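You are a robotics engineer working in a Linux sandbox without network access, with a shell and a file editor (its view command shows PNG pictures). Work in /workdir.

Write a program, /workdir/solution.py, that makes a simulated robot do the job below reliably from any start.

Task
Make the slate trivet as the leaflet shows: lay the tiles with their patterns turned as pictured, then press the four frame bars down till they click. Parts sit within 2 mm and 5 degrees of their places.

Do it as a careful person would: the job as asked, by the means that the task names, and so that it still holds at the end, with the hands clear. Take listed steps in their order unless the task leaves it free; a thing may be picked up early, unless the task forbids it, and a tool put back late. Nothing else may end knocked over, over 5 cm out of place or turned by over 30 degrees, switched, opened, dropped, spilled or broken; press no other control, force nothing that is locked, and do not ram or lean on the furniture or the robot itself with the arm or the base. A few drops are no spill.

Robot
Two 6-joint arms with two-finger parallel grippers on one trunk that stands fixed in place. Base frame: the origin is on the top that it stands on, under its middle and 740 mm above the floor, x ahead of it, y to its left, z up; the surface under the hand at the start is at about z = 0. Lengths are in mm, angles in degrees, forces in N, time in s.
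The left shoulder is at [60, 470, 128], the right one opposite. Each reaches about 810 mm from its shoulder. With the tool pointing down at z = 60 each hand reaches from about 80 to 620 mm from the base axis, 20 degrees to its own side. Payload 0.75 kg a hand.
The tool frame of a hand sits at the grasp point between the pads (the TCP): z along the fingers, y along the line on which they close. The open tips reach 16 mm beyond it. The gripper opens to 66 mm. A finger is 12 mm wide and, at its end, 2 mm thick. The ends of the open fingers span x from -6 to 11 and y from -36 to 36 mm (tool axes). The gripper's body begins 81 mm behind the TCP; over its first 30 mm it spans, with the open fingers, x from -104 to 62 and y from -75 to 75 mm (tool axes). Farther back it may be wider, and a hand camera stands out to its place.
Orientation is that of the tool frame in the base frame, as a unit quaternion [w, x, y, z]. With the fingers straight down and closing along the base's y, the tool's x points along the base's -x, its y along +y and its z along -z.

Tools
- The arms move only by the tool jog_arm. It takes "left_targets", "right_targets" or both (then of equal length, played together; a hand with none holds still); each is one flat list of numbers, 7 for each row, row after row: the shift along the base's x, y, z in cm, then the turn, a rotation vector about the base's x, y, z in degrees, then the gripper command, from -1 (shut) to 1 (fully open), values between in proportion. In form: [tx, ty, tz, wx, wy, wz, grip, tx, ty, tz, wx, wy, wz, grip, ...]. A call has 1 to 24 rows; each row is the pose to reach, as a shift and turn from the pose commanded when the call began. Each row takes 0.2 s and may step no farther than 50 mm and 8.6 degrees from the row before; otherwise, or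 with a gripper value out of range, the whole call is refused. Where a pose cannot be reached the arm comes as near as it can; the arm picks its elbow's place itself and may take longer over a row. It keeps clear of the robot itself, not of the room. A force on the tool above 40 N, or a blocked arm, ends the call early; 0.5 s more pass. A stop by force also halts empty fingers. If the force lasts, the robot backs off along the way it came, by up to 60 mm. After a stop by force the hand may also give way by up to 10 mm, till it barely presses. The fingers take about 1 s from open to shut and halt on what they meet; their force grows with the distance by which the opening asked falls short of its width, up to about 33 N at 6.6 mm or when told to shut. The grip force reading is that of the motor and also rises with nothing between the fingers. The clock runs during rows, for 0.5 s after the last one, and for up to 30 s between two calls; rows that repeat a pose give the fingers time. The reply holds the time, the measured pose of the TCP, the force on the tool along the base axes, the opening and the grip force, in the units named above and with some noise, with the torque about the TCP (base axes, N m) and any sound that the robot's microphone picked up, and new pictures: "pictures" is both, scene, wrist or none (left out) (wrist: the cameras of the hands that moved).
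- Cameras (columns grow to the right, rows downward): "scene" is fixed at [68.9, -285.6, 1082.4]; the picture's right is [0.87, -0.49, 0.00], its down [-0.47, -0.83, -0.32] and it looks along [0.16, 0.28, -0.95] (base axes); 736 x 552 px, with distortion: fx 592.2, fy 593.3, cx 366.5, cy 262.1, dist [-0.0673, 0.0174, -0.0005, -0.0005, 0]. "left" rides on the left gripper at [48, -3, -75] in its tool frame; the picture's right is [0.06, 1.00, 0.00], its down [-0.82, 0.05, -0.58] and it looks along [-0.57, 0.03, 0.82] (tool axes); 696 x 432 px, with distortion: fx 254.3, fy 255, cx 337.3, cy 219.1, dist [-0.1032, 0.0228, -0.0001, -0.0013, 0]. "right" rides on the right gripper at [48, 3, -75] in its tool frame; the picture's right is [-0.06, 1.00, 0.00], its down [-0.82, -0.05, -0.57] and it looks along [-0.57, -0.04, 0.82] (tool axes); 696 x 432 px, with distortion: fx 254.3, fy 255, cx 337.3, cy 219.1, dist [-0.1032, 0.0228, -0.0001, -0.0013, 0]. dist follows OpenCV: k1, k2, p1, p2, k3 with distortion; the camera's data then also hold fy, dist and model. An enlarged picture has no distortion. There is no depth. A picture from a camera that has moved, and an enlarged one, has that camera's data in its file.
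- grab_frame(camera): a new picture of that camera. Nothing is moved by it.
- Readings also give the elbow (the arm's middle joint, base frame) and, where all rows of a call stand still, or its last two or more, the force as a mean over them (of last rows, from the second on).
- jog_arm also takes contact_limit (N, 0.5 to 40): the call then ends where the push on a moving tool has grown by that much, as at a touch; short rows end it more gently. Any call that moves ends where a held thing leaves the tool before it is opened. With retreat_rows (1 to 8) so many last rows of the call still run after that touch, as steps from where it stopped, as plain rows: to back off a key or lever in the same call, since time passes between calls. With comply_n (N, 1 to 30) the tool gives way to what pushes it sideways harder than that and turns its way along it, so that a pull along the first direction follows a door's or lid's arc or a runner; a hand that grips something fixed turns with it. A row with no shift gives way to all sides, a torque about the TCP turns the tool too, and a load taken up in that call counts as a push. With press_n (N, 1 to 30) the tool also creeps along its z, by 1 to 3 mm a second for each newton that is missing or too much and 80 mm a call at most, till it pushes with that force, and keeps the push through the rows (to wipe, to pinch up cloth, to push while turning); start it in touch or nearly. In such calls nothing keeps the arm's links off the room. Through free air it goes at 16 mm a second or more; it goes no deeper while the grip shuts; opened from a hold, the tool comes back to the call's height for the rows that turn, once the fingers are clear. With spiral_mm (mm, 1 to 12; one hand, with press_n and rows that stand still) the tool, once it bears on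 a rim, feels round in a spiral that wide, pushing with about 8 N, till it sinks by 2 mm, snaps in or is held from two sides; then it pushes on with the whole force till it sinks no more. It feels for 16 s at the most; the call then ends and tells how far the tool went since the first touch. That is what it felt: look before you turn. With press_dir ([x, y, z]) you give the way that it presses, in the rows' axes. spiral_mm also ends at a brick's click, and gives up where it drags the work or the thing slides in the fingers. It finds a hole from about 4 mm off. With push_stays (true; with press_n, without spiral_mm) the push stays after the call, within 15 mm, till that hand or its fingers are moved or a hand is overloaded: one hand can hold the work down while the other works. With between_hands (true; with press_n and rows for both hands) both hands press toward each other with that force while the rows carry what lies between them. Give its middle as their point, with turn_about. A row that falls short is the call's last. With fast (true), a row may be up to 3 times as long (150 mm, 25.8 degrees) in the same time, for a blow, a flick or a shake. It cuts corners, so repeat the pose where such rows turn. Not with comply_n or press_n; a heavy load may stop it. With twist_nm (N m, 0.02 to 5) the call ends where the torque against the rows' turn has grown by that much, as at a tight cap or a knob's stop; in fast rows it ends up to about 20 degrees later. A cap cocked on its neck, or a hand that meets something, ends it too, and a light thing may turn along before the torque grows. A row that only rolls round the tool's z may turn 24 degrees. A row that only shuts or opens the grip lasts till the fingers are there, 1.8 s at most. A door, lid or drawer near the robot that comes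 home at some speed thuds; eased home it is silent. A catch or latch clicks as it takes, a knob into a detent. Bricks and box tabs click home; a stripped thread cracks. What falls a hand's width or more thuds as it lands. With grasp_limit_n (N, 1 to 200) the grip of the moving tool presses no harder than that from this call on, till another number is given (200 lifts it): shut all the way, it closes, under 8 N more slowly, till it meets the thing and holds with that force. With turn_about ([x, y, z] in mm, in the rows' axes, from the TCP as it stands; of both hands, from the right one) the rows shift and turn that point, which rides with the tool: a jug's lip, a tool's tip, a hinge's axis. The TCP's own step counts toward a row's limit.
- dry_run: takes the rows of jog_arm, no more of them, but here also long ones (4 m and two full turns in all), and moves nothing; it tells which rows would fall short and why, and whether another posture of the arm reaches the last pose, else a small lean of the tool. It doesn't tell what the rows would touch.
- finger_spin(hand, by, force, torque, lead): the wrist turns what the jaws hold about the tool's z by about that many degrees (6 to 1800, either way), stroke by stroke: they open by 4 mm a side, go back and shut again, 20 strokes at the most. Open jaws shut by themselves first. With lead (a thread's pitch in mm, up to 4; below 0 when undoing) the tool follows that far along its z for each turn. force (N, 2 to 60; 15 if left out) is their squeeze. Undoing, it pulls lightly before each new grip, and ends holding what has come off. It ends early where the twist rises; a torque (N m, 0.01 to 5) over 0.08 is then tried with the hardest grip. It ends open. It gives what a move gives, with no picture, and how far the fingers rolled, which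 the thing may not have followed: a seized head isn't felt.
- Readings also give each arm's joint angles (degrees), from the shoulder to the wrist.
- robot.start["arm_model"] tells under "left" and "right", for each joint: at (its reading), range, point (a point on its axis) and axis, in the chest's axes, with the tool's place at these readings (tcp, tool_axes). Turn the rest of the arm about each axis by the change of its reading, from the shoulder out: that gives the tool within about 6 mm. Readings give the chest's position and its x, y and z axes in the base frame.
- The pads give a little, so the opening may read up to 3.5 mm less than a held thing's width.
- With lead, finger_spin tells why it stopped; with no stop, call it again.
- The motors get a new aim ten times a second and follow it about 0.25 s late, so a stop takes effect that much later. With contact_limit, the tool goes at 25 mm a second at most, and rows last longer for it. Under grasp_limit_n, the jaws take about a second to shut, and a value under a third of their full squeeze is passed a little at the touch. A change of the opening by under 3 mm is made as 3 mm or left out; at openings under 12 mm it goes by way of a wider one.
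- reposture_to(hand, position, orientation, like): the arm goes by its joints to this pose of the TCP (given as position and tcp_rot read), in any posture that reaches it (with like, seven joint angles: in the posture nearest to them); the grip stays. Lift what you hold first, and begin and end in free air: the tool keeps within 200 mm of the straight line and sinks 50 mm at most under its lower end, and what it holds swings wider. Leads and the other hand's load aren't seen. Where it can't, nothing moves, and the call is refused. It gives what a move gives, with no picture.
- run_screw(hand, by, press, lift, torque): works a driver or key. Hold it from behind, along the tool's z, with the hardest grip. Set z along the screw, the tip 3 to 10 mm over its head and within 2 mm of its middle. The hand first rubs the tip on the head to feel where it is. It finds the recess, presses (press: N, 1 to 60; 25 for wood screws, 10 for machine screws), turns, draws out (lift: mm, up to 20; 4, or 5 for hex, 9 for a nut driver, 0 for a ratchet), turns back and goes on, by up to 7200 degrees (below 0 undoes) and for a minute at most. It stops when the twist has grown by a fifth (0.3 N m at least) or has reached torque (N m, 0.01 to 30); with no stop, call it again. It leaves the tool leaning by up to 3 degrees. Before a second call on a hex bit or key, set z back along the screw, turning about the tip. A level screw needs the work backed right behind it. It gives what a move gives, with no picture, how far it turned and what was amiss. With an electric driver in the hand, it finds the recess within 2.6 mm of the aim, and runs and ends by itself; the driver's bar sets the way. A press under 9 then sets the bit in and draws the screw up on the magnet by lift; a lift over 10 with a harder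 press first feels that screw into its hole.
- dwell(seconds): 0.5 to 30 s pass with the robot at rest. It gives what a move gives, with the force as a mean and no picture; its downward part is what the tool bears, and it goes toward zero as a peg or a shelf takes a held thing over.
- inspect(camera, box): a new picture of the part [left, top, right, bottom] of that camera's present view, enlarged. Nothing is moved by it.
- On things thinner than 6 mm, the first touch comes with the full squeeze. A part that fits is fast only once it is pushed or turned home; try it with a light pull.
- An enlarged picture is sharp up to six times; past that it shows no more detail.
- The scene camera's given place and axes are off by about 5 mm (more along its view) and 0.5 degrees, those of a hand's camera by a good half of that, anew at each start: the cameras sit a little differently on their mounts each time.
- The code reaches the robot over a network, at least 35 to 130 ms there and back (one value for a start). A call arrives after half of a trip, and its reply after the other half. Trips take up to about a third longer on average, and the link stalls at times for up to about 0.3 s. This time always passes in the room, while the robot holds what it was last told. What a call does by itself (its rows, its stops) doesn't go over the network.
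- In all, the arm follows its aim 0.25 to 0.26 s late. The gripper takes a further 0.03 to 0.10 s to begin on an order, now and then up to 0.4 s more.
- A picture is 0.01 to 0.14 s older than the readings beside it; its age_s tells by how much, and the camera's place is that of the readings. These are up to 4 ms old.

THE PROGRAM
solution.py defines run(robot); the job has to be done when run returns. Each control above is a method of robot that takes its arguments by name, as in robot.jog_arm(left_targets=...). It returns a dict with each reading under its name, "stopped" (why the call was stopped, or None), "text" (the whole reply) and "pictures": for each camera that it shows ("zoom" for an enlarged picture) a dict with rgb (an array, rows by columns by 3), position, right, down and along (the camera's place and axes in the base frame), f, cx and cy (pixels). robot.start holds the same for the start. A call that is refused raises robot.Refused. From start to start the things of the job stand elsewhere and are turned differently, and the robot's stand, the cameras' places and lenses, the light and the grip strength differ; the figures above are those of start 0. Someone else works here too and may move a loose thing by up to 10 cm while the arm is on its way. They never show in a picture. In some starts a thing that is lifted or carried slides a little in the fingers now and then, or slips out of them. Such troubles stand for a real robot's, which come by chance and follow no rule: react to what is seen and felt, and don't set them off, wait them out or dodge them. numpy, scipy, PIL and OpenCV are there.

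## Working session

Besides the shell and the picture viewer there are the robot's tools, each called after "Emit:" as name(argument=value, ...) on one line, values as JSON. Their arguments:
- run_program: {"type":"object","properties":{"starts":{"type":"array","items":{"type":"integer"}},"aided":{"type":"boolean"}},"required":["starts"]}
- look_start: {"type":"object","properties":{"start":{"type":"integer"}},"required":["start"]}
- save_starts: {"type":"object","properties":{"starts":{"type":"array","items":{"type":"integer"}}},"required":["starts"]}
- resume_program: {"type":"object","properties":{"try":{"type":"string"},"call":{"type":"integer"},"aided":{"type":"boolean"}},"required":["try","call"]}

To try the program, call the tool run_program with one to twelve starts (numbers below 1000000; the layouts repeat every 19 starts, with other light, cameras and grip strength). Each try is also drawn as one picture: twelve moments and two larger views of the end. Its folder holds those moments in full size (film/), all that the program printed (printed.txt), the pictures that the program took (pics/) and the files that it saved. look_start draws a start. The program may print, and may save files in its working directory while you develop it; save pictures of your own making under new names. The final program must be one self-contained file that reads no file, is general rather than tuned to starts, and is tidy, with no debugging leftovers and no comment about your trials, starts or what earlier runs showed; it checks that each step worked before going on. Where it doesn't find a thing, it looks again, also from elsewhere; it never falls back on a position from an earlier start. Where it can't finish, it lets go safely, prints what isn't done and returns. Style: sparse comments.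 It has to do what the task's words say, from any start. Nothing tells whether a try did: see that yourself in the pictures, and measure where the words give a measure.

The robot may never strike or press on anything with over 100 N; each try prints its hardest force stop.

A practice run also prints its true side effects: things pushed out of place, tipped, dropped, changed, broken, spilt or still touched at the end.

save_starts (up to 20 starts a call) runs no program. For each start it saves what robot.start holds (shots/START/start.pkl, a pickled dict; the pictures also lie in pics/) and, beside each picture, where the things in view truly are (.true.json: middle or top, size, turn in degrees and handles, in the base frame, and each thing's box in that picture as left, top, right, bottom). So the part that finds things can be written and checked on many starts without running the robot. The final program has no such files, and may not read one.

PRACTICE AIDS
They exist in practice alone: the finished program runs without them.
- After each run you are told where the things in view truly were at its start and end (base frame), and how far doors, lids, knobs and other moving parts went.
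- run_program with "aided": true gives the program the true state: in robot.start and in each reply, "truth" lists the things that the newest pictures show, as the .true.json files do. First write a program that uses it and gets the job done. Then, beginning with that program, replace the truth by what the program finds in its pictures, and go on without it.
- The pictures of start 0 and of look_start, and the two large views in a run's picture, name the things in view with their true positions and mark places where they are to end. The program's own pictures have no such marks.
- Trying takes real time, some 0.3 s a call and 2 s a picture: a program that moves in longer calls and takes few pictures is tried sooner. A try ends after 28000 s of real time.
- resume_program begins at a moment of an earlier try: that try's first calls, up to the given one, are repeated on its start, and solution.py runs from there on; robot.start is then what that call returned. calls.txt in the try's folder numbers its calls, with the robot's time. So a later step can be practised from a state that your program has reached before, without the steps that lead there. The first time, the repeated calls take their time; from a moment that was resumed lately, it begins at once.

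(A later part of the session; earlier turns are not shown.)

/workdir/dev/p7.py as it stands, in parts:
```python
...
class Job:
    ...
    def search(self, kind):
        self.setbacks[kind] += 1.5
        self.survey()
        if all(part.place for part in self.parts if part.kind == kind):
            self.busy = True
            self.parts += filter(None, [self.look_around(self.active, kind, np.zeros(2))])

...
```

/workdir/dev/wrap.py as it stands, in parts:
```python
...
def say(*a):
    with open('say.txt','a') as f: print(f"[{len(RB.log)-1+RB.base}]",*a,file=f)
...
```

Emit:
run_program(starts=[38,39,40,44,45,49,50,41], aided=false)

```text
start 38: the program ran to its end; ended at 3819 s after 1523 calls; force stops 0; side effects: none; picture: runs/021_start38/film.png
truly, at the start (base frame, mm): corner tile middle [373.0, 180.0, 17.0], turned 2.0 degrees; rust tile middle [283.0, 257.0, 17.0], turned -176.0 degrees; rust tile middle [293.0, -262.0, 17.0], turned -88.0 degrees; corner tile middle [396.0, -187.0, 17.0], turned 114.0 degrees; gray tile middle [474.0, 236.0, 17.0], turned 91.0 degrees; half sun tile middle [442.0, -292.0, 17.0], turned -59.0 degrees; half sun tile middle [209.0, 52.0, 17.0], turned -37.0 degrees; gray tile middle [356.0, -272.0, 17.0], turned -90.0 degrees; corner tile middle [467.0, -371.0, 15.0], turned 74.0 degrees; rust tile middle [464.0, 169.0, 17.0], turned 79.0 degrees; rust tile middle [516.0, -288.0, 11.0], turned -1.0 degrees; corner tile middle [373.0, 262.0, 17.0], turned -86.0 degrees; long frame bar middle [212.0, 289.0, 18.0], turned -94.0 degrees; long frame bar middle [223.0, -140.0, 18.0], turned -90.0 degrees; short frame bar middle [487.0, 363.0, 18.0], turned -116.0 degrees; short frame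 bar middle [333.0, -419.0, 13.0], turned 32.0 degrees
truly, at the end (base frame, mm): corner tile middle [330.0, 78.0, 27.0], turned -90.0 degrees; rust tile middle [331.0, 26.0, 27.0], turned 180.0 degrees; rust tile middle [331.0, -25.0, 27.0], turned -90.0 degrees; corner tile middle [433.0, -77.0, 27.0], turned 90.0 degrees; gray tile middle [382.0, 78.0, 27.0], turned 180.0 degrees; half sun tile middle [381.0, -26.0, 27.0], turned 90.0 degrees; half sun tile middle [381.0, 25.0, 27.0], turned -90.0 degrees; gray tile middle [381.0, -77.0, 27.0], turned -90.0 degrees; corner tile middle [330.0, -77.0, 27.0], turned 0.0 degrees; rust tile middle [433.0, 26.0, 27.0], turned 90.0 degrees; rust tile middle [432.0, -26.0, 27.0], turned 0.0 degrees; corner tile middle [434.0, 76.0, 27.0], turned 180.0 degrees; long frame bar middle [294.0, 1.0, 28.0], turned -90.0 degrees; long frame bar middle [335.0, 173.0, 18.0], turned 0.0 degrees; short frame bar middle [352.0, 264.0, 18.0], turned 89.0 degrees; short frame bar middle [290.0, -187.0, 18.0], turned 90.0 degrees
Setback: the left arm was stopped: stopped in row 5 (left hand): the held thing left the tool; the commanded pose is now the measured one.
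Setback: the left arm was stopped: stopped in row 8 (left hand): the held thing left the tool; the commanded pose is now the measured one.
Setback: the left arm was stopped: stopped in row 9 (left hand): the held thing left the tool; the commanded pose is now the measured one.
Setback: the left arm was stopped: stopped in row 9 (left hand): the held thing left the tool; the commanded pose is now the measured one.
Setback: the left arm was stopped: stopped in row 9 (left hand): the held thing left the tool; the commanded pose is now the measured one.
Not done: the rust tile at [-52. -26.] is not known to be home.
Not done: the rust tile at [-52.  26.] is not known to be home.
Not done: the corner tile at [-52. -78.] is not known to be home.
Not done: the corner tile at [-52.  78.] is not known to be home.
Not done: the short bar at [   0.  -114.4] is not known to be home.
Not done: the short bar at [  0.  114.4] is not known to be home.
Not done: the long bar at [88.45  0.  ] is not known to be home.

start 39: the program ran to its end; ended at 3690 s after 1549 calls; force stops 0; side effects: none; picture: runs/021_start39/film.png
truly, at the start (base frame, mm): corner tile middle [273.0, 180.0, 17.0], turned 2.0 degrees; rust tile middle [184.0, 319.0, 17.0], turned -153.0 degrees; rust tile middle [193.0, -262.0, 17.0], turned -88.0 degrees; corner tile middle [229.0, -400.0, 5.0], turned -95.0 degrees; gray tile middle [353.0, 262.0, 17.0], turned -87.0 degrees; half sun tile middle [393.0, -302.0, 17.0], turned 109.0 degrees; half sun tile middle [181.0, 191.0, 17.0], turned 88.0 degrees; gray tile middle [193.0, -180.0, 17.0], turned -93.0 degrees; corner tile middle [283.0, -252.0, 17.0], turned 105.0 degrees; rust tile middle [380.0, 190.0, 17.0], turned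 23.0 degrees; rust tile middle [312.0, -398.0, 5.0], turned 28.0 degrees; corner tile middle [273.0, 262.0, 17.0], turned -86.0 degrees; long frame bar middle [118.0, 197.0, 18.0], turned 95.0 degrees; long frame bar middle [123.0, -140.0, 18.0], turned -90.0 degrees; short frame bar middle [353.0, 387.0, 13.0], turned 106.0 degrees; short frame bar middle [310.0, -201.0, 18.0], turned -90.0 degrees
truly, at the end (base frame, mm): corner tile middle [230.0, 78.0, 27.0], turned -90.0 degrees; rust tile middle [231.0, 26.0, 27.0], turned 180.0 degrees; rust tile middle [231.0, -26.0, 27.0], turned -90.0 degrees; corner tile middle [230.0, -76.0, 27.0], turned 0.0 degrees; gray tile middle [282.0, 78.0, 27.0], turned -90.0 degrees; half sun tile middle [282.0, 26.0, 27.0], turned -90.0 degrees; half sun tile middle [282.0, -25.0, 27.0], turned 90.0 degrees; gray tile middle [282.0, -76.0, 27.0], turned -90.0 degrees; corner tile middle [334.0, -77.0, 27.0], turned 90.0 degrees; rust tile middle [333.0, 26.0, 27.0], turned 0.0 degrees; rust tile middle [334.0, -26.0, 27.0], turned 90.0 degrees; corner tile middle [334.0, 77.0, 27.0], turned 180.0 degrees; long frame bar middle [195.0, 0.0, 28.0], turned -90.0 degrees; long frame bar middle [232.0, -184.0, 18.0], turned 179.0 degrees; short frame bar middle [282.0, 113.0, 28.0], turned 90.0 degrees; short frame bar middle [282.0, -113.0, 28.0], turned -90.0 degrees
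Setback: the left arm was stopped: stopped in row 15 (left hand): the held thing left the tool; the commanded pose is now the measured one.
Setback: the part was not gripped.
Setback: there is no clear way.
Setback: the part was not gripped.
Setback: there is no place to look from.
Setback: there is no place to look from.
Setback: there is no place to look from.
Setback: there is no place to look from.
Not done: the long bar at [88.45  0.  ] is not known to be home.

start 40: the program ran to its end; ended at 3786 s after 1536 calls; force stops 0; side effects: none; picture: runs/021_start40/film.png
truly, at the start (base frame, mm): corner tile middle [323.0, 230.0, 17.0], turned 2.0 degrees; rust tile middle [243.0, 312.0, 17.0], turned -93.0 degrees; rust tile middle [411.0, -284.0, 17.0], turned -86.0 degrees; corner tile middle [323.0, -130.0, 17.0], turned -92.0 degrees; gray tile middle [428.0, 317.0, 17.0], turned -111.0 degrees; half sun tile middle [403.0, -212.0, 17.0], turned -178.0 degrees; half sun tile middle [243.0, 230.0, 17.0], turned -89.0 degrees; gray tile middle [243.0, -130.0, 17.0], turned -93.0 degrees; corner tile middle [323.0, -212.0, 17.0], turned 88.0 degrees; rust tile middle [392.0, 232.0, 17.0], turned 112.0 degrees; rust tile middle [403.0, -130.0, 17.0], turned -91.0 degrees; corner tile middle [323.0, 312.0, 17.0], turned -86.0 degrees; long frame bar middle [118.0, 220.0, 6.0], turned 90.0 degrees; long frame bar middle [166.0, -120.0, 18.0], turned 93.0 degrees; short frame bar middle [392.0, 402.0, 18.0], turned -84.0 degrees; short frame bar middle [239.0, -313.0, 18.0], turned -110.0 degrees
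truly, at the end (base frame, mm): corner tile middle [281.0, 127.0, 27.0], turned -90.0 degrees; rust tile middle [280.0, 76.0, 27.0], turned -90.0 degrees; rust tile middle [383.0, 24.0, 27.0], turned -90.0 degrees; corner tile middle [280.0, -27.0, 27.0], turned 0.0 degrees; gray tile middle [331.0, 126.0, 27.0], turned -90.0 degrees; half sun tile middle [331.0, 24.0, 27.0], turned 90.0 degrees; half sun tile middle [332.0, 75.0, 27.0], turned -90.0 degrees; gray tile middle [331.0, -28.0, 27.0], turned -91.0 degrees; corner tile middle [383.0, -28.0, 27.0], turned 90.0 degrees; rust tile middle [382.0, 75.0, 27.0], turned 90.0 degrees; rust tile middle [280.0, 24.0, 27.0], turned -90.0 degrees; corner tile middle [383.0, 126.0, 27.0], turned 180.0 degrees; long frame bar middle [208.0, 92.0, 18.0], turned -90.0 degrees; long frame bar middle [283.0, 319.0, 18.0], turned -180.0 degrees; short frame bar middle [332.0, 163.0, 28.0], turned 90.0 degrees; short frame bar middle [331.0, -63.0, 28.0], turned -90.0 degrees
Setback: the right arm was stopped: stopped in row 6 (right hand): the held thing left the tool; the commanded pose is now the measured one.
Setback: the left arm was stopped: stopped in row 16 (left hand): the held thing left the tool; the commanded pose is now the measured one.
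Setback: the part was not gripped.
Setback: the right arm was stopped: stopped in row 4 (right hand): the held thing left the tool; the commanded pose is now the measured one.
Setback: the part was not gripped.
Setback: the part was not gripped.
Not done: the long bar at [-88.45   0.  ] is not known to be home.
Not done: the long bar at [88.45  0.  ] is not known to be home.

start 44: the program ran to its end; ended at 4367 s after 1800 calls; force stops 0; side effects: none; picture: runs/021_start44/film.png
truly, at the start (base frame, mm): corner tile middle [373.0, 230.0, 17.0], turned 2.0 degrees; rust tile middle [172.0, 305.0, 11.0], turned -95.0 degrees; rust tile middle [293.0, -212.0, 17.0], turned -88.0 degrees; corner tile middle [488.0, -195.0, 17.0], turned 80.0 degrees; gray tile middle [453.0, 312.0, 17.0], turned -87.0 degrees; half sun tile middle [492.0, -307.0, 17.0], turned -9.0 degrees; half sun tile middle [198.0, 89.0, 17.0], turned 142.0 degrees; gray tile middle [293.0, -130.0, 17.0], turned -93.0 degrees; corner tile middle [366.0, -163.0, 17.0], turned 11.0 degrees; rust tile middle [482.0, 246.0, 17.0], turned 91.0 degrees; rust tile middle [453.0, -130.0, 17.0], turned -91.0 degrees; corner tile middle [352.0, 306.0, 17.0], turned -117.0 degrees; long frame bar middle [242.0, 344.0, 18.0], turned 89.0 degrees; long frame bar middle [181.0, -141.0, 8.0], turned -90.0 degrees; short frame bar middle [365.0, 425.0, 16.0], turned -39.0 degrees; short frame bar middle [389.0, -382.0, 8.0], turned 133.0 degrees
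truly, at the end (base frame, mm): corner tile middle [332.0, 127.0, 27.0], turned -90.0 degrees; rust tile middle [332.0, 77.0, 27.0], turned -90.0 degrees; rust tile middle [434.0, 25.0, 27.0], turned -90.0 degrees; corner tile middle [434.0, -27.0, 27.0], turned 90.0 degrees; gray tile middle [382.0, 128.0, 27.0], turned -90.0 degrees; half sun tile middle [383.0, 76.0, 27.0], turned -90.0 degrees; half sun tile middle [382.0, 25.0, 27.0], turned 90.0 degrees; gray tile middle [383.0, -26.0, 27.0], turned -90.0 degrees; corner tile middle [332.0, -26.0, 27.0], turned 0.0 degrees; rust tile middle [434.0, 76.0, 27.0], turned 90.0 degrees; rust tile middle [332.0, 24.0, 27.0], turned -90.0 degrees; corner tile middle [435.0, 128.0, 27.0], turned -180.0 degrees; long frame bar middle [295.0, 51.0, 28.0], turned -90.0 degrees; long frame bar middle [470.0, 51.0, 28.0], turned -90.0 degrees; short frame bar middle [383.0, 164.0, 28.0], turned 90.0 degrees; short frame bar middle [383.0, -62.0, 28.0], turned -90.0 degrees
Not done: the rust tile at [-52. -26.] is not known to be home.
Not done: the rust tile at [-52.  26.] is not known to be home.
Not done: the rust tile at [52. 26.] is not known to be home.
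Not done: the gray tile at [  0. -78.] is not known to be home.
Not done: the gray tile at [ 0. 78.] is not known to be home.
Not done: the corner tile at [-52. -78.] is not known to be home.
Not done: the corner tile at [-52.  78.] is not known to be home.
Not done: the corner tile at [ 52. -78.] is not known to be home.

start 45: the program ran to its end; ended at 4151 s after 1714 calls; force stops 0; side effects: none; picture: runs/021_start45/film.png
truly, at the start (base frame, mm): corner tile middle [373.0, 280.0, 17.0], turned 2.0 degrees; rust tile middle [172.0, 293.0, 11.0], turned 174.0 degrees; rust tile middle [293.0, -162.0, 17.0], turned -88.0 degrees; corner tile middle [346.0, -303.0, 5.0], turned 10.0 degrees; gray tile middle [453.0, 362.0, 17.0], turned -87.0 degrees; half sun tile middle [507.0, -161.0, 13.0], turned -7.0 degrees; half sun tile middle [295.0, 360.0, 17.0], turned 8.0 degrees; gray tile middle [325.0, -83.0, 17.0], turned -3.0 degrees; corner tile middle [373.0, -162.0, 17.0], turned 88.0 degrees; rust tile middle [453.0, 280.0, 17.0], turned -88.0 degrees; rust tile middle [436.0, -115.0, 17.0], turned -174.0 degrees; corner tile middle [373.0, 362.0, 17.0], turned -86.0 degrees; long frame bar middle [223.0, 240.0, 18.0], turned -90.0 degrees; long frame bar middle [237.0, -103.0, 18.0], turned -94.0 degrees; short frame bar middle [394.0, 469.0, 17.0], turned 133.0 degrees; short frame bar middle [375.0, -235.0, 18.0], turned -90.0 degrees
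truly, at the end (base frame, mm): corner tile middle [332.0, 177.0, 27.0], turned -90.0 degrees; rust tile middle [332.0, 125.0, 27.0], turned 180.0 degrees; rust tile middle [434.0, 74.0, 27.0], turned -90.0 degrees; corner tile middle [434.0, 22.0, 27.0], turned 90.0 degrees; gray tile middle [382.0, 177.0, 27.0], turned -90.0 degrees; half sun tile middle [382.0, 75.0, 27.0], turned 90.0 degrees; half sun tile middle [383.0, 125.0, 27.0], turned -90.0 degrees; gray tile middle [382.0, 23.0, 27.0], turned -91.0 degrees; corner tile middle [331.0, 23.0, 27.0], turned 0.0 degrees; rust tile middle [433.0, 125.0, 27.0], turned 0.0 degrees; rust tile middle [332.0, 74.0, 27.0], turned 180.0 degrees; corner tile middle [434.0, 178.0, 27.0], turned 180.0 degrees; long frame bar middle [295.0, 100.0, 28.0], turned -90.0 degrees; long frame bar middle [470.0, 100.0, 28.0], turned -90.0 degrees; short frame bar middle [383.0, 213.0, 28.0], turned -90.0 degrees; short frame bar middle [382.0, -13.0, 28.0], turned 90.0 degrees
Setback: no long piece can be reached.
Setback: the part was not gripped.

start 49: the program ran to its end; ended at 4089 s after 1684 calls; force stops 0; side effects: none; picture: runs/021_start49/film.png
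truly, at the start (base frame, mm): corner tile middle [373.0, 180.0, 17.0], turned 2.0 degrees; rust tile middle [202.0, 300.0, 17.0], turned 177.0 degrees; rust tile middle [360.0, -271.0, 17.0], turned -13.0 degrees; corner tile middle [402.0, -194.0, 17.0], turned 93.0 degrees; gray tile middle [453.0, 262.0, 17.0], turned -87.0 degrees; half sun tile middle [480.0, -261.0, 17.0], turned 113.0 degrees; half sun tile middle [286.0, 259.0, 17.0], turned -158.0 degrees; gray tile middle [300.0, -397.0, 5.0], turned 75.0 degrees; corner tile middle [432.0, -391.0, 11.0], turned 18.0 degrees; rust tile middle [498.0, 184.0, 16.0], turned 176.0 degrees; rust tile middle [477.0, -184.0, 17.0], turned -127.0 degrees; corner tile middle [373.0, 262.0, 17.0], turned -86.0 degrees; long frame bar middle [223.0, 140.0, 18.0], turned -90.0 degrees; long frame bar middle [190.0, -144.0, 16.0], turned -98.0 degrees; short frame bar middle [466.0, 374.0, 16.0], turned 55.0 degrees; short frame bar middle [375.0, -335.0, 18.0], turned -90.0 degrees
truly, at the end (base frame, mm): corner tile middle [331.0, 77.0, 27.0], turned -90.0 degrees; rust tile middle [330.0, 27.0, 27.0], turned 180.0 degrees; rust tile middle [330.0, -25.0, 27.0], turned 0.0 degrees; corner tile middle [432.0, -77.0, 27.0], turned 90.0 degrees; gray tile middle [381.0, 77.0, 27.0], turned -90.0 degrees; half sun tile middle [381.0, -25.0, 27.0], turned 90.0 degrees; half sun tile middle [381.0, 26.0, 27.0], turned -90.0 degrees; gray tile middle [381.0, -77.0, 27.0], turned 89.0 degrees; corner tile middle [330.0, -76.0, 27.0], turned 0.0 degrees; rust tile middle [433.0, 26.0, 27.0], turned 180.0 degrees; rust tile middle [432.0, -26.0, 27.0], turned -90.0 degrees; corner tile middle [434.0, 76.0, 27.0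], turned 180.0 degrees; long frame bar middle [468.0, 0.0, 28.0], turned 90.0 degrees; long frame bar middle [294.0, 1.0, 28.0], turned -90.0 degrees; short frame bar middle [382.0, 113.0, 28.0], turned -90.0 degrees; short frame bar middle [380.0, -113.0, 28.0], turned -91.0 degrees
Not done: the rust tile at [-52. -26.] is not known to be home.
Not done: the rust tile at [-52.  26.] is not known to be home.
Not done: the rust tile at [ 52. -26.] is not known to be home.
Not done: the rust tile at [52. 26.] is not known to be home.
Not done: the gray tile at [  0. -78.] is not known to be home.
Not done: the gray tile at [ 0. 78.] is not known to be home.
Not done: the corner tile at [-52. -78.] is not known to be home.
Not done: the corner tile at [-52.  78.] is not known to be home.
Not done: the corner tile at [ 52. -78.] is not known to be home.
Not done: the corner tile at [52. 78.] is not known to be home.

start 50: the program ran to its end; ended at 3919 s after 1579 calls; force stops 0; side effects: none; picture: runs/021_start50/film.png
truly, at the start (base frame, mm): corner tile middle [323.0, 230.0, 17.0], turned 2.0 degrees; rust tile middle [235.0, 352.0, 17.0], turned 58.0 degrees; rust tile middle [291.0, -228.0, 17.0], turned 153.0 degrees; corner tile middle [262.0, -356.0, 5.0], turned 153.0 degrees; gray tile middle [407.0, 343.0, 17.0], turned 49.0 degrees; half sun tile middle [339.0, -122.0, 17.0], turned -115.0 degrees; half sun tile middle [243.0, 230.0, 17.0], turned -89.0 degrees; gray tile middle [243.0, -130.0, 17.0], turned -93.0 degrees; corner tile middle [341.0, -347.0, 11.0], turned -46.0 degrees; rust tile middle [403.0, 230.0, 17.0], turned -88.0 degrees; rust tile middle [438.0, -137.0, 17.0], turned -144.0 degrees; corner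 tile middle [323.0, 312.0, 17.0], turned -86.0 degrees; long frame bar middle [173.0, 190.0, 18.0], turned -90.0 degrees; long frame bar middle [114.0, -115.0, 8.0], turned -84.0 degrees; short frame bar middle [407.0, 438.0, 8.0], turned 77.0 degrees; short frame bar middle [325.0, -285.0, 18.0], turned -90.0 degrees
truly, at the end (base frame, mm): corner tile middle [279.0, 128.0, 27.0], turned -90.0 degrees; rust tile middle [280.0, 76.0, 27.0], turned 90.0 degrees; rust tile middle [280.0, 25.0, 27.0], turned 180.0 degrees; corner tile middle [382.0, -27.0, 27.0], turned 90.0 degrees; gray tile middle [330.0, 128.0, 27.0], turned 90.0 degrees; half sun tile middle [330.0, 25.0, 27.0], turned 89.0 degrees; half sun tile middle [331.0, 76.0, 27.0], turned -90.0 degrees; gray tile middle [330.0, -26.0, 27.0], turned -90.0 degrees; corner tile middle [279.0, -26.0, 27.0], turned 0.0 degrees; rust tile middle [382.0, 76.0, 27.0], turned -90.0 degrees; rust tile middle [382.0, 26.0, 27.0], turned -90.0 degrees; corner tile middle [382.0, 128.0, 27.0], turned 180.0 degrees; long frame bar middle [285.0, 221.0, 18.0], turned 179.0 degrees; long frame bar middle [174.0, -89.0, 18.0], turned -91.0 degrees; short frame bar middle [331.0, 164.0, 28.0], turned -90.0 degrees; short frame bar middle [331.0, -62.0, 28.0], turned 90.0 degrees
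Setback: there is no clear way.
Setback: the part was not gripped.
Setback: the part was not gripped.
Not done: the gray tile at [  0. -78.] is not known to be home.
Not done: the gray tile at [ 0. 78.] is not known to be home.
Not done: the corner tile at [-52. -78.] is not known to be home.
Not done: the corner tile at [-52.  78.] is not known to be home.
Not done: the corner tile at [ 52. -78.] is not known to be home.
Not done: the corner tile at [52. 78.] is not known to be home.
Not done: the long bar at [-88.45   0.  ] is not known to be home.
Not done: the long bar at [88.45  0.  ] is not known to be home.

start 41: the program ran to its end; ended at 4109 s after 1598 calls; force stops 0; side effects: none; picture: runs/021_start41/film.png
truly, at the start (base frame, mm): corner tile middle [323.0, 130.0, 17.0], turned 2.0 degrees; rust tile middle [243.0, 212.0, 17.0], turned -93.0 degrees; rust tile middle [458.0, -315.0, 13.0], turned -161.0 degrees; corner tile middle [339.0, -232.0, 17.0], turned 2.0 degrees; gray tile middle [403.0, 212.0, 17.0], turned -87.0 degrees; half sun tile middle [242.0, -217.0, 17.0], turned 36.0 degrees; half sun tile middle [243.0, 130.0, 17.0], turned -89.0 degrees; gray tile middle [270.0, -465.0, 5.0], turned -99.0 degrees; rust tile middle [431.0, 145.0, 17.0], turned 77.0 degrees; rust tile middle [428.0, -241.0, 17.0], turned 12.0 degrees; corner tile middle [323.0, 212.0, 17.0], turned -86.0 degrees; long frame bar middle [173.0, 90.0, 18.0], turned -90.0 degrees; long frame bar middle [151.0, -200.0, 18.0], turned -91.0 degrees; short frame bar middle [392.0, 289.0, 18.0], turned 75.0 degrees; short frame bar middle [262.0, -385.0, 18.0], turned 88.0 degrees; trivet base middle [331.0, -50.0, 23.0], turned -90.0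 degrees
truly, at the end (base frame, mm): corner tile middle [280.0, 27.0, 27.0], turned -90.0 degrees; rust tile middle [281.0, -23.0, 27.0], turned -90.0 degrees; rust tile middle [280.0, -75.0, 27.0], turned 180.0 degrees; corner tile middle [280.0, -126.0, 27.0], turned 0.0 degrees; gray tile middle [332.0, 28.0, 27.0], turned -90.0 degrees; half sun tile middle [332.0, -75.0, 27.0], turned 90.0 degrees; half sun tile middle [331.0, -24.0, 27.0], turned -90.0 degrees; gray tile middle [331.0, -127.0, 27.0], turned -90.0 degrees; corner tile middle [383.0, -127.0, 27.0], turned 90.0 degrees; rust tile middle [383.0, -24.0, 27.0], turned 0.0 degrees; rust tile middle [382.0, -75.0, 27.0], turned 0.0 degrees; corner tile middle [384.0, 27.0, 27.0], turned 180.0 degrees; long frame bar middle [186.0, 88.0, 18.0], turned 91.0 degrees; long frame bar middle [190.0, -245.0, 18.0], turned 91.0 degrees; short frame bar middle [332.0, 64.0, 28.0], turned -90.0 degrees; short frame bar middle [331.0, -162.0, 28.0], turned 90.0 degrees
Setback: there is no clear way.
Not done: the gray tile at [  0. -78.] is not known to be home.
Not done: the gray tile at [ 0. 78.] is not known to be home.
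Not done: the corner tile at [-52. -78.] is not known to be home.
Not done: the corner tile at [-52.  78.] is not known to be home.
Not done: the corner tile at [ 52. -78.] is not known to be home.
Not done: the corner tile at [52. 78.] is not known to be home.
Not done: the long bar at [-88.45   0.  ] is not known to be home.
Not done: the long bar at [88.45  0.  ] is not known to be home.
```

```bash
cd /workdir/runs; for s in 38 41; do echo == $s; grep -v "  base\|  part\|hold" 021_start$s/say.txt | grep -n "TAKE short\|TAKE long\|like\|  down [-0-9]\|TROUBLE\|found again\|END\|survey" | cut -c1-190 | head -120; done
```

```text
== 38
5:[62] survey 16 Counter()
156:[551] TAKE short left 1.2 [106.49 365.23  -3.73] 0 grasp [0. 0. 0.] [-47.6   0.    0. ] 28.0 to [  0.  114.4   6. ] True
157:[554]   like 1.0
158:[554]   like 1.0
160:[554] TAKE short right 1.9 [ -47.65 -421.91   -9.04] 5 grasp [0. 0. 0.] [-47.6   0.    0. ] 28.0 to [   0.  -114.4    6. ] True
161:[558]   like 1.0
162:[558]   like 1.0
164:[558] TAKE short right 6.6 [ -48.11 -420.56   -8.14] 175 grasp [180.   0.   0.] [-47.6   0.    0. ] 28.0 to [ -30.   -200.      0.31] False
165:[560]   like 0.95
166:[560]   like 0.95
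170:[573]   down -180 [ 0.41 -0.36  0.23  0.28  0.59  1.33] [-0.2  1.8 -0.6]
171:[576] TAKE short right 6.2 [ -29.92 -205.21   -2.  ] 90 grasp [90.  0.  0.] [-47.6  -2.5   0. ] 23.0 to [  10.   -160.      0.19] False
172:[579]   like 1.0
173:[579]   like 1.0
175:[579] TAKE short left 7.0 [103.71 364.74  -4.58] 179 grasp [ -0. 180.   0.] [47.6  0.   0. ] 28.0 to [-50.   180.     0.31] False
176:[584]   like 1.0
177:[584]   like 1.0
181:[594]   down 180 [-0.14 -0.24  0.11  1.12 -1.27  5.12] [-0.7  0.7 -1. ]
182:[597] TAKE short left 6.3 [-48.51 171.27  -2.  ] 90 grasp [-90.  -0.  -0.] [53.6  2.5  0. ] 23.0 to [-50.   180.     0.19] False
183:[603] found again short [-48.52 182.79  -3.67] [-0.   11.52] 1 61
184:[603] TAKE short left 0.3 [-48.52 182.79  -3.67] 1 grasp [0. 0. 0.] [-47.6   0.    0. ] 28.0 to [  0.  114.4   6. ] True
185:[606]   like 0.99
186:[606]   like 0.99
188:[606] TAKE short left 6.3 [-48.76 183.48  -3.35] 180 grasp [180.   0.   0.] [-47.6   0.    0. ] 28.0 to [-50.   180.     0.31] False
189:[608]   like 0.99
190:[608]   like 0.99
194:[620]   down -180 [-0.4  -0.32  0.05  0.44 -0.66  4.4 ] [-1.5  3.1  6.4]
195:[623] TAKE short left 6.3 [-49.47 172.44  -2.  ] 90 grasp [90.  0.  0.] [-47.6  -2.5   0. ] 23.0 to [-50.   180.     0.19] False
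196:[629] found again short [-50.62 185.58  -3.77] [-1.14 13.15] 1 60
197:[629] TAKE short left 0.4 [-50.62 185.58  -3.77] 1 grasp [0. 0. 0.] [53.6  0.   0. ] 28.0 to [  0.  114.4   6. ] True
198:[632]   like 0.99
199:[632]   like 0.99
201:[632] TAKE short left 6.5 [-50.83 186.25  -3.24] 180 grasp [180.   0.   0.] [53.6  0.   0. ] 28.0 to [-50.   240.     0.31] False
202:[634]   like 0.99
203:[634]   like 0.99
207:[641] TROUBLE the left arm was stopped: stopped in row 5 (left hand): the held thing left the tool; the commanded pose is now the measured one
208:[644] found again short [-48.95 186.72  -3.81] [ 2.55 -0.5 ] 1 62
209:[644] TAKE short left 0.4 [-48.95 186.72  -3.81] 1 grasp [0. 0. 0.] [53.6  0.   0. ] 28.0 to [  0.  114.4   6. ] True
210:[647]   like 1.0
211:[647]   like 1.0
213:[647] TAKE short left 6.5 [-49.11 187.32  -3.43] 180 grasp [180.   0.   0.] [53.6  0.   0. ] 28.0 to [-50.   240.     0.31] False
214:[649]   like 0.99
215:[649]   like 0.99
219:[659]   down 180 [ 0.31 -0.55 -0.42  0.39 -0.    0.95] [ 1.6 -1.1  5. ]
220:[662] TAKE short left 6.3 [-48.69 232.78  -2.  ] 90 grasp [-90.  -0.  -0.] [-47.6   2.5   0. ] 23.0 to [-10.   180.     0.19] False
221:[668] found again short [-49.71 245.84  -3.75] [-1.02 13.07] 2 61
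222:[668] TAKE short left 0.6 [-49.71 245.84  -3.75] 2 grasp [0. 0. 0.] [53.6  0.   0. ] 28.0 to [  0.  114.4   6. ] True
223:[671]   like 0.99
224:[671]   like 0.99
226:[671] TAKE short left 6.3 [-49.9  246.55  -3.54] 180 grasp [   0. -180.    0.] [-53.6  -0.    0. ] 28.0 to [-50.   180.     0.31] False
227:[673]   like 0.99
228:[673]   like 0.99
232:[682] TROUBLE the left arm was stopped: stopped in row 8 (left hand): the held thing left the tool; the commanded pose is now the measured one
233:[686] found again short [-49.18 246.6   -3.75] [-0.48 20.48] 5 67
234:[686] TAKE short left 0.6 [-49.18 246.6   -3.75] 5 grasp [0. 0. 0.] [53.6  0.   0. ] 28.0 to [  0.  114.4   6. ] True
235:[689]   like 0.99
236:[689]   like 0.99
238:[689] TAKE short left 6.3 [-49.35 246.7   -3.32] 180 grasp [   0. -180.    0.] [-53.6  -0.    0. ] 28.0 to [-50.   180.     0.31] False
239:[691]   like 0.99
240:[691]   like 0.99
244:[702]   down -180 [ 0.28 -0.02 -0.14  0.92  0.37 -0.06] [-1.   0.9  3. ]
245:[705] TAKE short left 6.5 [-48.6  173.56  -2.  ] 90 grasp [90.  0.  0.] [53.6 -2.5  0. ] 23.0 to [-50.   240.     0.19] False
246:[710] found again short [-49.41 187.31  -3.93] [-0.81 13.75] 2 60
247:[710] TAKE short left 0.4 [-49.41 187.31  -3.93] 2 grasp [  0.   0. 180.] [47.6 -0.   0. ] 28.0 to [  0.  114.4   6. ] True
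248:[713]   like 0.99
249:[713]   like 0.99
251:[713] TAKE short left 6.5 [-49.48 187.46  -3.28] 180 grasp [   0. -180.    0.] [47.6  0.  -0. ] 28.0 to [-50.   240.     0.31] False
252:[715]   like 0.99
253:[715]   like 0.99
257:[724]   down -180 [-0.26 -0.02 -0.27  0.31 -0.73  0.04] [ 0.  -0.4  1.5]
258:[727] TAKE short left 6.3 [-49.57 232.76  -2.  ] 90 grasp [   0.   -127.28  127.28] [-53.6  -2.5   0. ] 23.0 to [-70.   160.     0.19] False
259:[732] found again short [-49.5  246.43  -3.9 ] [ 0.07 13.67] 1 61
260:[732] TAKE short left 0.6 [-49.5  246.43  -3.9 ] 1 grasp [0. 0. 0.] [53.6  0.   0. ] 28.0 to [  0.  114.4   6. ] True
261:[735]   like 0.99
262:[735]   like 0.99
264:[735] TAKE short left 6.5 [-49.86 247.04  -3.48] 180 grasp [180.   0.   0.] [53.6  0.   0. ] 28.0 to [-50.   240.     0.31] False
265:[737]   like 0.99
266:[737]   like 0.99
270:[749]   down -180 [ 0.19 -0.11  0.24 -0.38 -0.2   1.08] [-0.8  0.6  2.2]
271:[752] TAKE short left 7.2 [-51. 233.  -2.] 90 grasp [   0.   -127.28  127.28] [47.6 -2.5 -0. ] 23.0 to [-10.   180.     0.19] False
272:[757] found again short [-49.94 245.64  -3.76] [ 1.06 12.64] 1 61
273:[757] TAKE short left 0.6 [-49.94 245.64  -3.76] 1 grasp [0. 0. 0.] [53.6  0.   0. ] 28.0 to [  0.  114.4   6. ] True
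274:[760]   like 0.99
275:[760]   like 0.99
277:[760] TAKE short left 6.5 [-50.04 246.26  -3.27] 180 grasp [180.   0.   0.] [53.6  0.   0. ] 28.0 to [-50.   240.     0.31] False
278:[762]   like 0.99
279:[762]   like 0.99
283:[774]   down -180 [ 0.18 -0.24 -0.01  0.1  -0.14  1.51] [-1.2  2.4 -0.1]
284:[777] TAKE long left 0.7 [-156.63 -140.07   -3.91] 4 grasp [0. 0. 0.] [-83.   0.   0.] 28.0 to [-88.45   0.     6.  ] True
285:[780]   like 1.0
286:[780]   like 1.0
288:[780] TAKE long left 1.8 [-169.28  289.1    -5.12] 3 grasp [0. 0. 0.] [-83.   0.   0.] 28.0 to [-88.45   0.     6.  ] True
289:[783]   like 1.0
290:[783]   like 1.0
292:[783] TAKE long right 6.3 [-157.03 -140.35   -5.4 ] 179 grasp [-180.   -0.   -0.] [89.  0.  0.] 28.0 to [-150.    -60.      0.31] False
293:[786]   like 0.99
294:[786]   like 0.99
298:[798]   down 180 [ 0.19  0.28 -0.22  0.56  0.44  1.52] [-2.1 -0.6 -0.1]
299:[801] TAKE long right 6.3 [-142.41  -59.63   -2.  ] 90 grasp [ -0.   127.28 127.28] [83.   2.5  0. ] 23.0 to [-150.    -40.      0.19] False
300:[806] found again long [-157.42  -61.33   -3.41] [-15.01  -1.7 ] 3 72
301:[806] TAKE long right 0.4 [-157.42  -61.33   -3.41] 3 grasp [  0.   0. 180.] [-89.   0.   0.] 28.0 to [-88.45   0.     6.  ] True
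302:[808]   like 1.0
303:[808]   like 1.0
305:[808] TAKE long right 6.4 [-156.84  -60.79   -3.1 ] 180 grasp [   0. -180.    0.] [-89.  -0.   0.] 28.0 to [-150.    -60.      0.31] False
306:[810]   like 1.0
307:[810]   like 1.0
311:[824]   down -180 [ 0.13  0.46  0.17 -0.18  0.46  1.28] [-2.5 -1.4  1.2]
312:[827] TAKE long left 6.4 [-143.67  -59.46   -2.  ] 90 grasp [   0.   -127.28  127.28] [83.  -2.5 -0. ] 23.0 to [-130.     80.      0.19] False
315:[844]   down -90 [-0.39  0.31  0.46 -0.13 -0.41  1.07] [-0.5  1.7  2.5]
316:[847] TAKE long left 0.4 [-122.41   79.55   -4.5 ] 0 grasp [0. 0. 0.] [89.  0.  0.] 28.0 to [-88.45   0.     6.  ] True
317:[850]   like 0.59
318:[850]   like 0.59
320:[850] TAKE long left 6.3 [-122.71   78.6    -3.44] 180 grasp [180.   0.   0.] [-83.   0.   0.] 28.0 to [-150.     20.      0.31] False
321:[852]   like 0.59
322:[852]   like 0.59
326:[865]   down 180 [-0.3  -0.39  0.1   0.39 -0.21  1.94] [-0.3  1.  -0.3]
327:[868] TAKE long right 6.3 [-155.72   18.8    -2.  ] 90 grasp [ -0.   127.28 127.28] [83.   2.5  0. ] 23.0 to [-150.    -40.      0.19] False
328:[874]   like 0.6
329:[874]   like 0.6
331:[874] TAKE long left 6.4 [-143.82   19.57   -3.32] 180 grasp [-180.   -0.   -0.] [-83.   0.   0.] 28.0 to [-130.     80.      0.31] False
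== 41
5:[63] survey 16 Counter()
61:[245] TROUBLE there is no clear way
62:[250] found again rust [ 128.91 -264.93  -11.61] [ 0.64 -0.38] 16 35
66:[263]   down 0 [-0.05 -0.24 -0.33  1.13  1.51 -0.51] [-0.8 -2.3 -0.5]
172:[580] TAKE short right 0.9 [ -69.73 -337.78   -5.52] 2 grasp [0. 0. 0.] [53.6  0.   0. ] 28.0 to [   0.  -114.4    6. ] True
173:[583]   like 1.0
174:[583]   like 1.0
176:[583] TAKE short left 1.5 [ 60.34 339.55  -5.57] 1 grasp [0. 0. 0.] [-47.6   0.    0. ] 28.0 to [  0.  114.4   6. ] True
177:[586]   like 1.0
178:[586]   like 1.0
180:[586] TAKE short left 6.3 [ 60.9  338.63  -2.31] 180 grasp [   0. -180.    0.] [47.6  0.  -0. ] 28.0 to [-10.   180.     0.31] False
181:[588]   like 1.0
182:[588]   like 1.0
186:[603]   down -180 [-0.53 -0.37 -0.19  0.77 -1.12  1.83] [-0.9  0.6 -0.3]
187:[606] TAKE short left 6.3 [ -9.06 185.14  -2.  ] 90 grasp [   0.   -127.28  127.28] [47.6 -2.5 -0. ] 23.0 to [-10.   180.     0.19] False
188:[609]   like 0.99
189:[609]   like 0.99
191:[609] TAKE short left 6.3 [-11.44 173.56  -2.86] 180 grasp [   0. -180.    0.] [47.6  0.  -0. ] 28.0 to [-10.   180.     0.31] False
192:[611]   like 0.99
193:[611]   like 0.99
197:[622]   down -180 [-0.84 -0.29  0.65  1.52 -1.6   1.57] [ 0.9 -1.1 -0.8]
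198:[625] TAKE short left 6.3 [ -8.07 185.21  -2.  ] 90 grasp [   0.   -127.28  127.28] [47.6 -2.5 -0. ] 23.0 to [-10.   180.     0.19] False
199:[628]   like 0.98
200:[628]   like 0.98
202:[628] TAKE short left 6.3 [-11.03 174.08  -3.02] 180 grasp [   0. -180.    0.] [47.6  0.  -0. ] 28.0 to [-10.   180.     0.31] False
203:[630]   like 0.99
204:[630]   like 0.99
208:[642]   down -180 [-0.45 -0.24  0.28 -0.67 -3.04  1.75] [-0.5  0.1 -1.1]
209:[645] TAKE short left 6.3 [-10.78 183.04  -2.  ] 90 grasp [   0.   -127.28  127.28] [47.6 -2.5 -0. ] 23.0 to [-10.   180.     0.19] False
210:[648]   like 0.99
211:[648]   like 0.99
213:[648] TAKE short left 6.3 [-13.45 172.63  -2.89] 180 grasp [   0. -180.    0.] [47.6  0.  -0. ] 28.0 to [-10.   180.     0.31] False
214:[650]   like 0.99
215:[650]   like 0.99
219:[661]   down -180 [-0.48  0.    0.08  1.01 -2.82  2.27] [ 1.8 -1.7 -0.2]
220:[664] TAKE short left 6.3 [-10.64 184.78  -2.  ] 90 grasp [   0.   -127.28  127.28] [47.6 -2.5 -0. ] 23.0 to [-10.   180.     0.19] False
221:[667]   like 0.99
222:[667]   like 0.99
224:[667] TAKE short left 6.3 [-11.41 173.    -2.77] 180 grasp [   0. -180.    0.] [47.6  0.  -0. ] 28.0 to [-10.   180.     0.31] False
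225:[669]   like 0.99
226:[669]   like 0.99
230:[682]   down -180 [-0.54 -0.21  0.25  1.95 -1.46  1.89] [ 2.1 -0.9 -0.3]
231:[685] TAKE short left 6.3 [ -8.46 186.06  -2.  ] 90 grasp [   0.   -127.28  127.28] [47.6 -2.5 -0. ] 23.0 to [-10.   180.     0.19] False
234:[698]   down -90 [-1.36 -0.46 -0.79 -0.2  -2.76  3.43] [-1.5  1.  -0.5]
235:[701] TAKE short left 0.3 [-10.33 183.59  -4.5 ] 0 grasp [0. 0. 0.] [-47.6   0.    0. ] 28.0 to [  0.  114.4   6. ] True
236:[704]   like 0.57
237:[704]   like 0.57
239:[704] TAKE short left 6.5 [-11.95 184.87  -3.07] 180 grasp [-180.   -0.   -0.] [53.6  0.   0. ] 28.0 to [-50.   220.     0.31] False
240:[706]   like 0.55
241:[706]   like 0.55
245:[718]   down 180 [ 0.31  0.2   0.02 -0.59  0.41  0.08] [-0.2  2.4  4.2]
246:[721] TAKE short left 6.9 [-50.78 213.45  -2.  ] 90 grasp [-89.75   7.85  -7.85] [53.6  3.   0. ] 23.0 to [-30.   180.     0.19] False
247:[727] found again short [-50.33 226.94  -2.96] [ 0.46 13.49] 2 60
248:[727] TAKE short left 0.5 [-50.33 226.94  -2.96] 2 grasp [0. 0. 0.] [-47.6   0.    0. ] 28.0 to [  0.  114.4   6. ] True
249:[730]   like 0.55
250:[730]   like 0.55
252:[730] TAKE short left 7.2 [-50.43 226.92  -2.64] 180 grasp [   0. -180.    0.] [47.6  0.  -0. ] 28.0 to [-30.   180.     0.31] False
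253:[732]   like 0.56
254:[732]   like 0.56
258:[746]   down -180 [-1.04 -0.61  0.2   2.86 -1.88  2.72] [ 0.   0.4 -0.9]
259:[749] TAKE short left 6.3 [-27.14 184.51  -2.  ] 90 grasp [   0.   -127.28  127.28] [47.6 -2.5 -0. ] 23.0 to [-30.   180.     0.19] False
260:[752]   like 0.65
261:[752]   like 0.65
263:[752] TAKE short left 7.2 [-28.19 173.63  -2.84] 180 grasp [-180.   -0.   -0.] [-47.6   0.    0. ] 28.0 to [-30.   180.     0.31] False
264:[754]   like 0.65
265:[754]   like 0.65
269:[770]   down 180 [-0.47 -0.27  0.19  0.9  -1.44  1.71] [ 0.5 -0.3  0.6]
270:[773] TAKE short left 6.3 [-29.89 184.87  -2.  ] 90 grasp [-90.  -0.  -0.] [-47.6   2.5   0. ] 23.0 to [-30.   180.     0.19] False
271:[776]   like 0.55
272:[776]   like 0.55
274:[776] TAKE short left 7.2 [-29.73 173.88  -2.89] 180 grasp [   0. -180.    0.] [47.6  0.  -0. ] 28.0 to [-30.   180.     0.31] False
275:[778]   like 0.54
276:[778]   like 0.54
280:[792]   down -180 [-0.46 -0.22  0.22  0.95 -1.94  2.1 ] [0.7 0.2 0.3]
281:[795] TAKE short left 6.3 [-27.99 184.26  -2.  ] 90 grasp [   0.   -127.28  127.28] [47.6 -2.5 -0. ] 23.0 to [-30.   180.     0.19] False
282:[798]   like 0.66
283:[798]   like 0.66
285:[798] TAKE short left 7.2 [-30.21 173.74  -2.98] 180 grasp [-180.   -0.   -0.] [-47.6   0.    0. ] 28.0 to [-30.   180.     0.31] False
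286:[800]   like 0.65
287:[800]   like 0.65
291:[813]   down 180 [-1.07 -0.32  0.26  0.9  -3.05  2.31] [-1.1  1.7  0.8]
292:[816] TAKE short left 6.3 [-29.35 182.29  -2.  ] 90 grasp [-90.  -0.  -0.] [-47.6   2.5   0. ] 23.0 to [-30.   180.     0.19] False
293:[819]   like 0.55
294:[819]   like 0.55
296:[819] TAKE short left 7.2 [-29.79 171.86  -2.79] 180 grasp [   0. -180.    0.] [47.6  0.  -0. ] 28.0 to [-30.   180.     0.31] False
297:[821]   like 0.55
298:[821]   like 0.55
302:[835]   down -180 [-0.07 -0.17  0.61  1.39  0.05  1.98] [-0.6 -0.2  2. ]
303:[838] TAKE short left 6.3 [-28.66 186.76  -2.  ] 90 grasp [   0.   -127.28  127.28] [47.6 -2.5 -0. ] 23.0 to [-30.   180.     0.19] False
306:[852]   down -90 [-0.98 -0.06  0.57  1.09 -3.2   2.63] [ 0.4 -0.7 -0.1]
307:[855] TAKE short left 0.3 [-29.2  184.09  -4.5 ] 0 grasp [0. 0. 0.] [-47.6   0.    0. ] 28.0 to [  0.  114.4   6. ] True
308:[858]   like 0.97
309:[858]   like 0.97
321:[898] TAKE short right 7.4 [ -68.55 -335.07   -3.42] 180 grasp [   0. -180.    0.] [-53.6  -0.    0. ] 28.0 to [ -70.   -320.      0.31] False
322:[902]   like 1.0
323:[902]   like 1.0
327:[915]   down -180 [-0.31 -0.56  0.58  1.69 -0.37 -0.15] [-1.  -1.2  1.3]
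328:[918] TAKE short right 6.3 [ -68.07 -315.04   -2.  ] 90 grasp [   0.   -127.28  127.28] [47.6 -2.5 -0. ] 23.0 to [ -50.   -180.      0.19] False
329:[921]   like 1.0
330:[921]   like 1.0
332:[921] TAKE short right 6.3 [ -67.42 -325.75   -3.66] 179 grasp [ -0. 180.   0.] [47.6  0.   0. ] 28.0 to [ -50.   -180.      0.31] False
333:[923]   like 1.0
334:[923]   like 1.0
338:[939]   down 180 [ 0.28 -0.07 -0.31  1.6   0.29 -0.59] [-0.8 -0.7  1.8]
339:[942] TAKE short right 6.3 [ -48.34 -186.02   -2.  ] 90 grasp [ -0.   127.28 127.28] [47.6  2.5  0. ] 23.0 to [  10.   -180.      0.19] False
342:[959]   down 90 [ 0.54 -0.7  -0.23  2.17  1.46  0.69] [ 0.5 -0.4 -0.2]
343:[962] TAKE short right 0.3 [  12.63 -185.58   -4.5 ] 0 grasp [0. 0. 0.] [-47.6   0.    0. ] 28.0 to [   0.  -114.4    6. ] True
344:[965]   like 0.83
345:[965]   like 0.83
347:[965] TAKE short right 6.3 [  12.3  -183.57   -3.77] 180 grasp [180.   0.   0.] [-47.6   0.    0. ] 28.0 to [  10.   -180.      0.31] False
348:[967]   like 0.83
349:[967]   like 0.83
353:[979]   down -180 [ 0.41 -0.09 -0.4   0.24  0.96 -0.16] [-0.6  1.4  2.7]
354:[982] TAKE short right 6.3 [  10.18 -185.55   -2.  ] 90 grasp [90.  0.  0.] [-47.6  -2.5   0. ] 23.0 to [  10.   -180.      0.19] False
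355:[985]   like 0.83
356:[985]   like 0.83
358:[985] TAKE short right 6.3 [   9.3  -171.73   -3.55] 179 grasp [-180.   -0.   -0.] [-47.6   0.    0. ] 28.0 to [ -50.   -180.      0.31] False
359:[987]   like 0.82
360:[987]   like 0.82
364:[997]   down -180 [ 0.64 -0.71 -0.55  0.1   0.23  2.97] [1.1 1.  4.5]
```

```bash
cd /workdir/runs; cat > /workdir/dev/lk.py <<'E'
import re,sys,glob,collections
for f in sorted(glob.glob(sys.argv[1]+'*/say.txt')):
    out=collections.defaultdict(list);last=None
    for l in open(f):
        m=re.search(r'TAKE (\w+) (\w+)',l)
        if m: last=m.group(1),m.group(2)
        m=re.search(r'like ([-\d.]+)',l)
        if m: out[last[0]].append(float(m.group(1)))
    print(f)
    for k,v in out.items(): print('  ',k,sorted(collections.Counter(v[::2]).items()))
E
python3 /workdir/dev/lk.py 021_; grep -h -B6 -A3 "TROUBLE the part was not gripped\|no clear way\|no place to look\|can be reached" 021_start39/say.txt | cut -c1-200 | head -120
```

```text
021_start38/say.txt
   short [(0.63, 2), (0.95, 1), (0.99, 21), (1.0, 17)]
   long [(0.43, 1), (0.44, 2), (0.45, 3), (0.58, 3), (0.59, 6), (0.6, 9), (0.61, 1), (0.66, 1), (0.99, 1), (1.0, 6)]
021_start39/say.txt
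   short [(0.52, 4), (0.54, 2), (0.77, 2), (0.78, 4), (1.0, 12)]
   long [(0.49, 1), (0.5, 1), (0.51, 2), (0.52, 1), (0.53, 1), (0.54, 2), (0.55, 4), (0.99, 6), (1.0, 17)]
021_start40/say.txt
   short [(0.6, 3), (0.61, 1), (0.75, 1), (0.76, 9), (0.97, 1), (0.99, 4), (1.0, 7)]
   long [(0.48, 2), (0.52, 1), (0.57, 2), (0.58, 8), (0.59, 2), (0.6, 4), (0.61, 3), (0.62, 2), (0.99, 6), (1.0, 10)]
021_start41/say.txt
   short [(0.54, 1), (0.55, 5), (0.56, 1), (0.57, 1), (0.65, 3), (0.66, 1), (0.81, 2), (0.82, 5), (0.83, 3), (0.97, 1), (0.98, 1), (0.99, 7), (1.0, 7)]
   long [(0.51, 1), (0.52, 1), (0.58, 1), (0.98, 2), (0.99, 18), (1.0, 13)]
021_start44/say.txt
   short [(0.62, 1), (0.63, 1), (0.78, 2), (0.79, 10), (0.8, 12), (0.97, 5), (0.98, 2), (0.99, 1), (1.0, 4)]
   long [(0.52, 1), (0.53, 6), (0.54, 2), (0.55, 6), (0.56, 3), (0.98, 1), (0.99, 3), (1.0, 6)]
021_start45/say.txt
   short [(0.43, 1), (0.45, 1), (0.78, 7), (0.79, 5), (0.94, 1), (0.99, 1), (1.0, 6)]
   long [(0.48, 1), (0.49, 1), (0.5, 8), (0.52, 1), (0.53, 6), (0.54, 8), (0.55, 1), (1.0, 14)]
021_start49/say.txt
   short [(0.55, 2), (0.56, 3), (0.58, 1), (0.77, 1), (0.78, 16), (0.79, 5), (0.99, 1), (1.0, 7)]
   long [(0.46, 2), (0.47, 3), (0.48, 1), (0.55, 4), (0.56, 10), (0.57, 2), (0.99, 9), (1.0, 3)]
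021_start50/say.txt
   short [(0.61, 1), (0.62, 3), (0.63, 2), (0.64, 2), (0.79, 6), (0.8, 7), (0.81, 7), (0.82, 4), (0.99, 1), (1.0, 11)]
   long [(0.5, 5), (0.51, 4), (0.52, 3), (0.53, 1), (0.54, 1), (0.99, 7), (1.0, 8)]
[997]   width 15.7 [ 0.18 -0.07  0.3  -1.49 -1.52  0.3 ] [ 0.8 -1.9  1. ]
[1002]   down 180 [-0.68 -0.44  0.19  0.43 -0.66  1.22] [-1.1 -0.2  2.5]
[1005] TAKE long left 6.8 [-156.31  198.75   -2.  ] 90 grasp [ -0.   127.28 127.28] [83.   2.5  0. ] 23.0 to [-150.    200.      0.19] False
[1011]   part long 0.74 23 [-0.35  0.32 -0.6   0.46 -0.03 -0.26] [0.96 0.16 0.73 0.2  0.96 0.27]
[1012]   grasp [ 0.3  -0.03 -0.07 -0.92 -0.57  0.14] [ 0.3 -0.5 -1. ]
[1013]   width 16.1 [ 0.38 -0.11 -0.07 -0.8  -0.67  0.25] [ 0.2 -0.5  0.2]
[1013] TROUBLE the part was not gripped
[1019] found again long [-141.79  201.41   -3.44] [ 2.   -0.55] 1 63
[1019] TAKE long left 1.6 [-141.79  201.41   -3.44] 1 grasp [  0. -10.   0.] [89.   0.   0.5] 28.0 to [-88.45   0.     6.  ] True
[1021]   like 0.55
[1021]   like 0.55
[1021] GRAIN long 0.5542196
[1021] TAKE long right 7.3 [-156.77  -78.64   -3.83] 180 grasp [   0. -180.    0.] [-89.  -0.   0.] 28.0 to [-150.    -80.      0.31] False
[1025]   like 1.0
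[1025]   like 1.0
[1025] GRAIN long 0.0
[1025] TROUBLE there is no clear way
[1028] found again long [-157.02  -79.49   -3.26] [ 0.14 -0.38] 3 72
[1028] TAKE long left 0.9 [-157.02  -79.49   -3.26] 3 grasp [  0.   0. 180.] [83. -0.  0.] 28.0 to [-88.45   0.     6.  ] True
[1033]   like 1.0
--
[1358]   width 15.7 [ 0.27  0.05 -0.03 -0.26  1.28 -0.76] [0.9 1.7 0.5]
[1363]   down 180 [ 0.55 -0.49 -0.8   0.31  0.35 -0.24] [ 0.6 -2.3 -0.3]
[1366] TAKE long left 7.1 [-155.42 -138.08   -2.  ] 90 grasp [ -0.   127.28 127.28] [83.   2.5  0. ] 23.0 to [-150.    120.      0.19] False
[1375]   part long 0.72 21 [-0.02  0.5  -0.24  1.24  0.43 -0.19] [0.97 0.16 0.9  0.27 0.97 0.27]
[1376]   grasp [ 0.07  0.22  0.01 -1.1  -0.94 -0.25] [ 0.5 -0.3 -0.1]
[1377]   width 15.7 [ 0.    0.15  0.18 -0.18 -1.07  0.06] [ 1.5 -0.5  0.3]
[1377] TROUBLE the part was not gripped
[1383] found again long [-142.36 -142.29   -3.18] [-0.27 -5.23] 1 79
[1383] TAKE long right 2.2 [-142.36 -142.29   -3.18] 1 grasp [0. 0. 0.] [89.  0.  0.] 28.0 to [88.45  0.    6.  ] True
[1383] TROUBLE there is no place to look from
[1386] found again long [-142.33 -142.33   -3.26] [ 0.03 -0.05] 1 80
[1386] TAKE long right 2.2 [-142.33 -142.33   -3.26] 1 grasp [  0.   0. 180.] [-89.   0.   0.] 28.0 to [88.45  0.    6.  ] True
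[1386] TROUBLE there is no place to look from
[1389] found again long [-142.55 -142.18   -3.37] [-0.22  0.15] 1 81
[1389] TAKE long right 4.2 [-142.55 -142.18   -3.37] 1 grasp [  0. -20.   0.] [-83.   0.   1.] 28.0 to [88.45  0.    6.  ] True
[1389] TROUBLE there is no place to look from
[1392] found again long [-142.39 -142.33   -2.88] [ 0.16 -0.15] 1 82
[1392] TAKE long right 4.5 [-142.39 -142.33   -2.88] 1 grasp [ 0. 20.  0.] [-83.   0.   1.] 28.0 to [88.45  0.    6.  ] True
[1392] TROUBLE there is no place to look from
[1395] found again long [-142.31 -142.41   -3.11] [ 0.08 -0.08] 1 80
[1395] TAKE long left 7.1 [-142.31 -142.41   -3.11] 1 grasp [  0.   0. 180.] [83. -0.  0.] 28.0 to [88.45  0.    6.  ] True
[1397]   like 0.99
```

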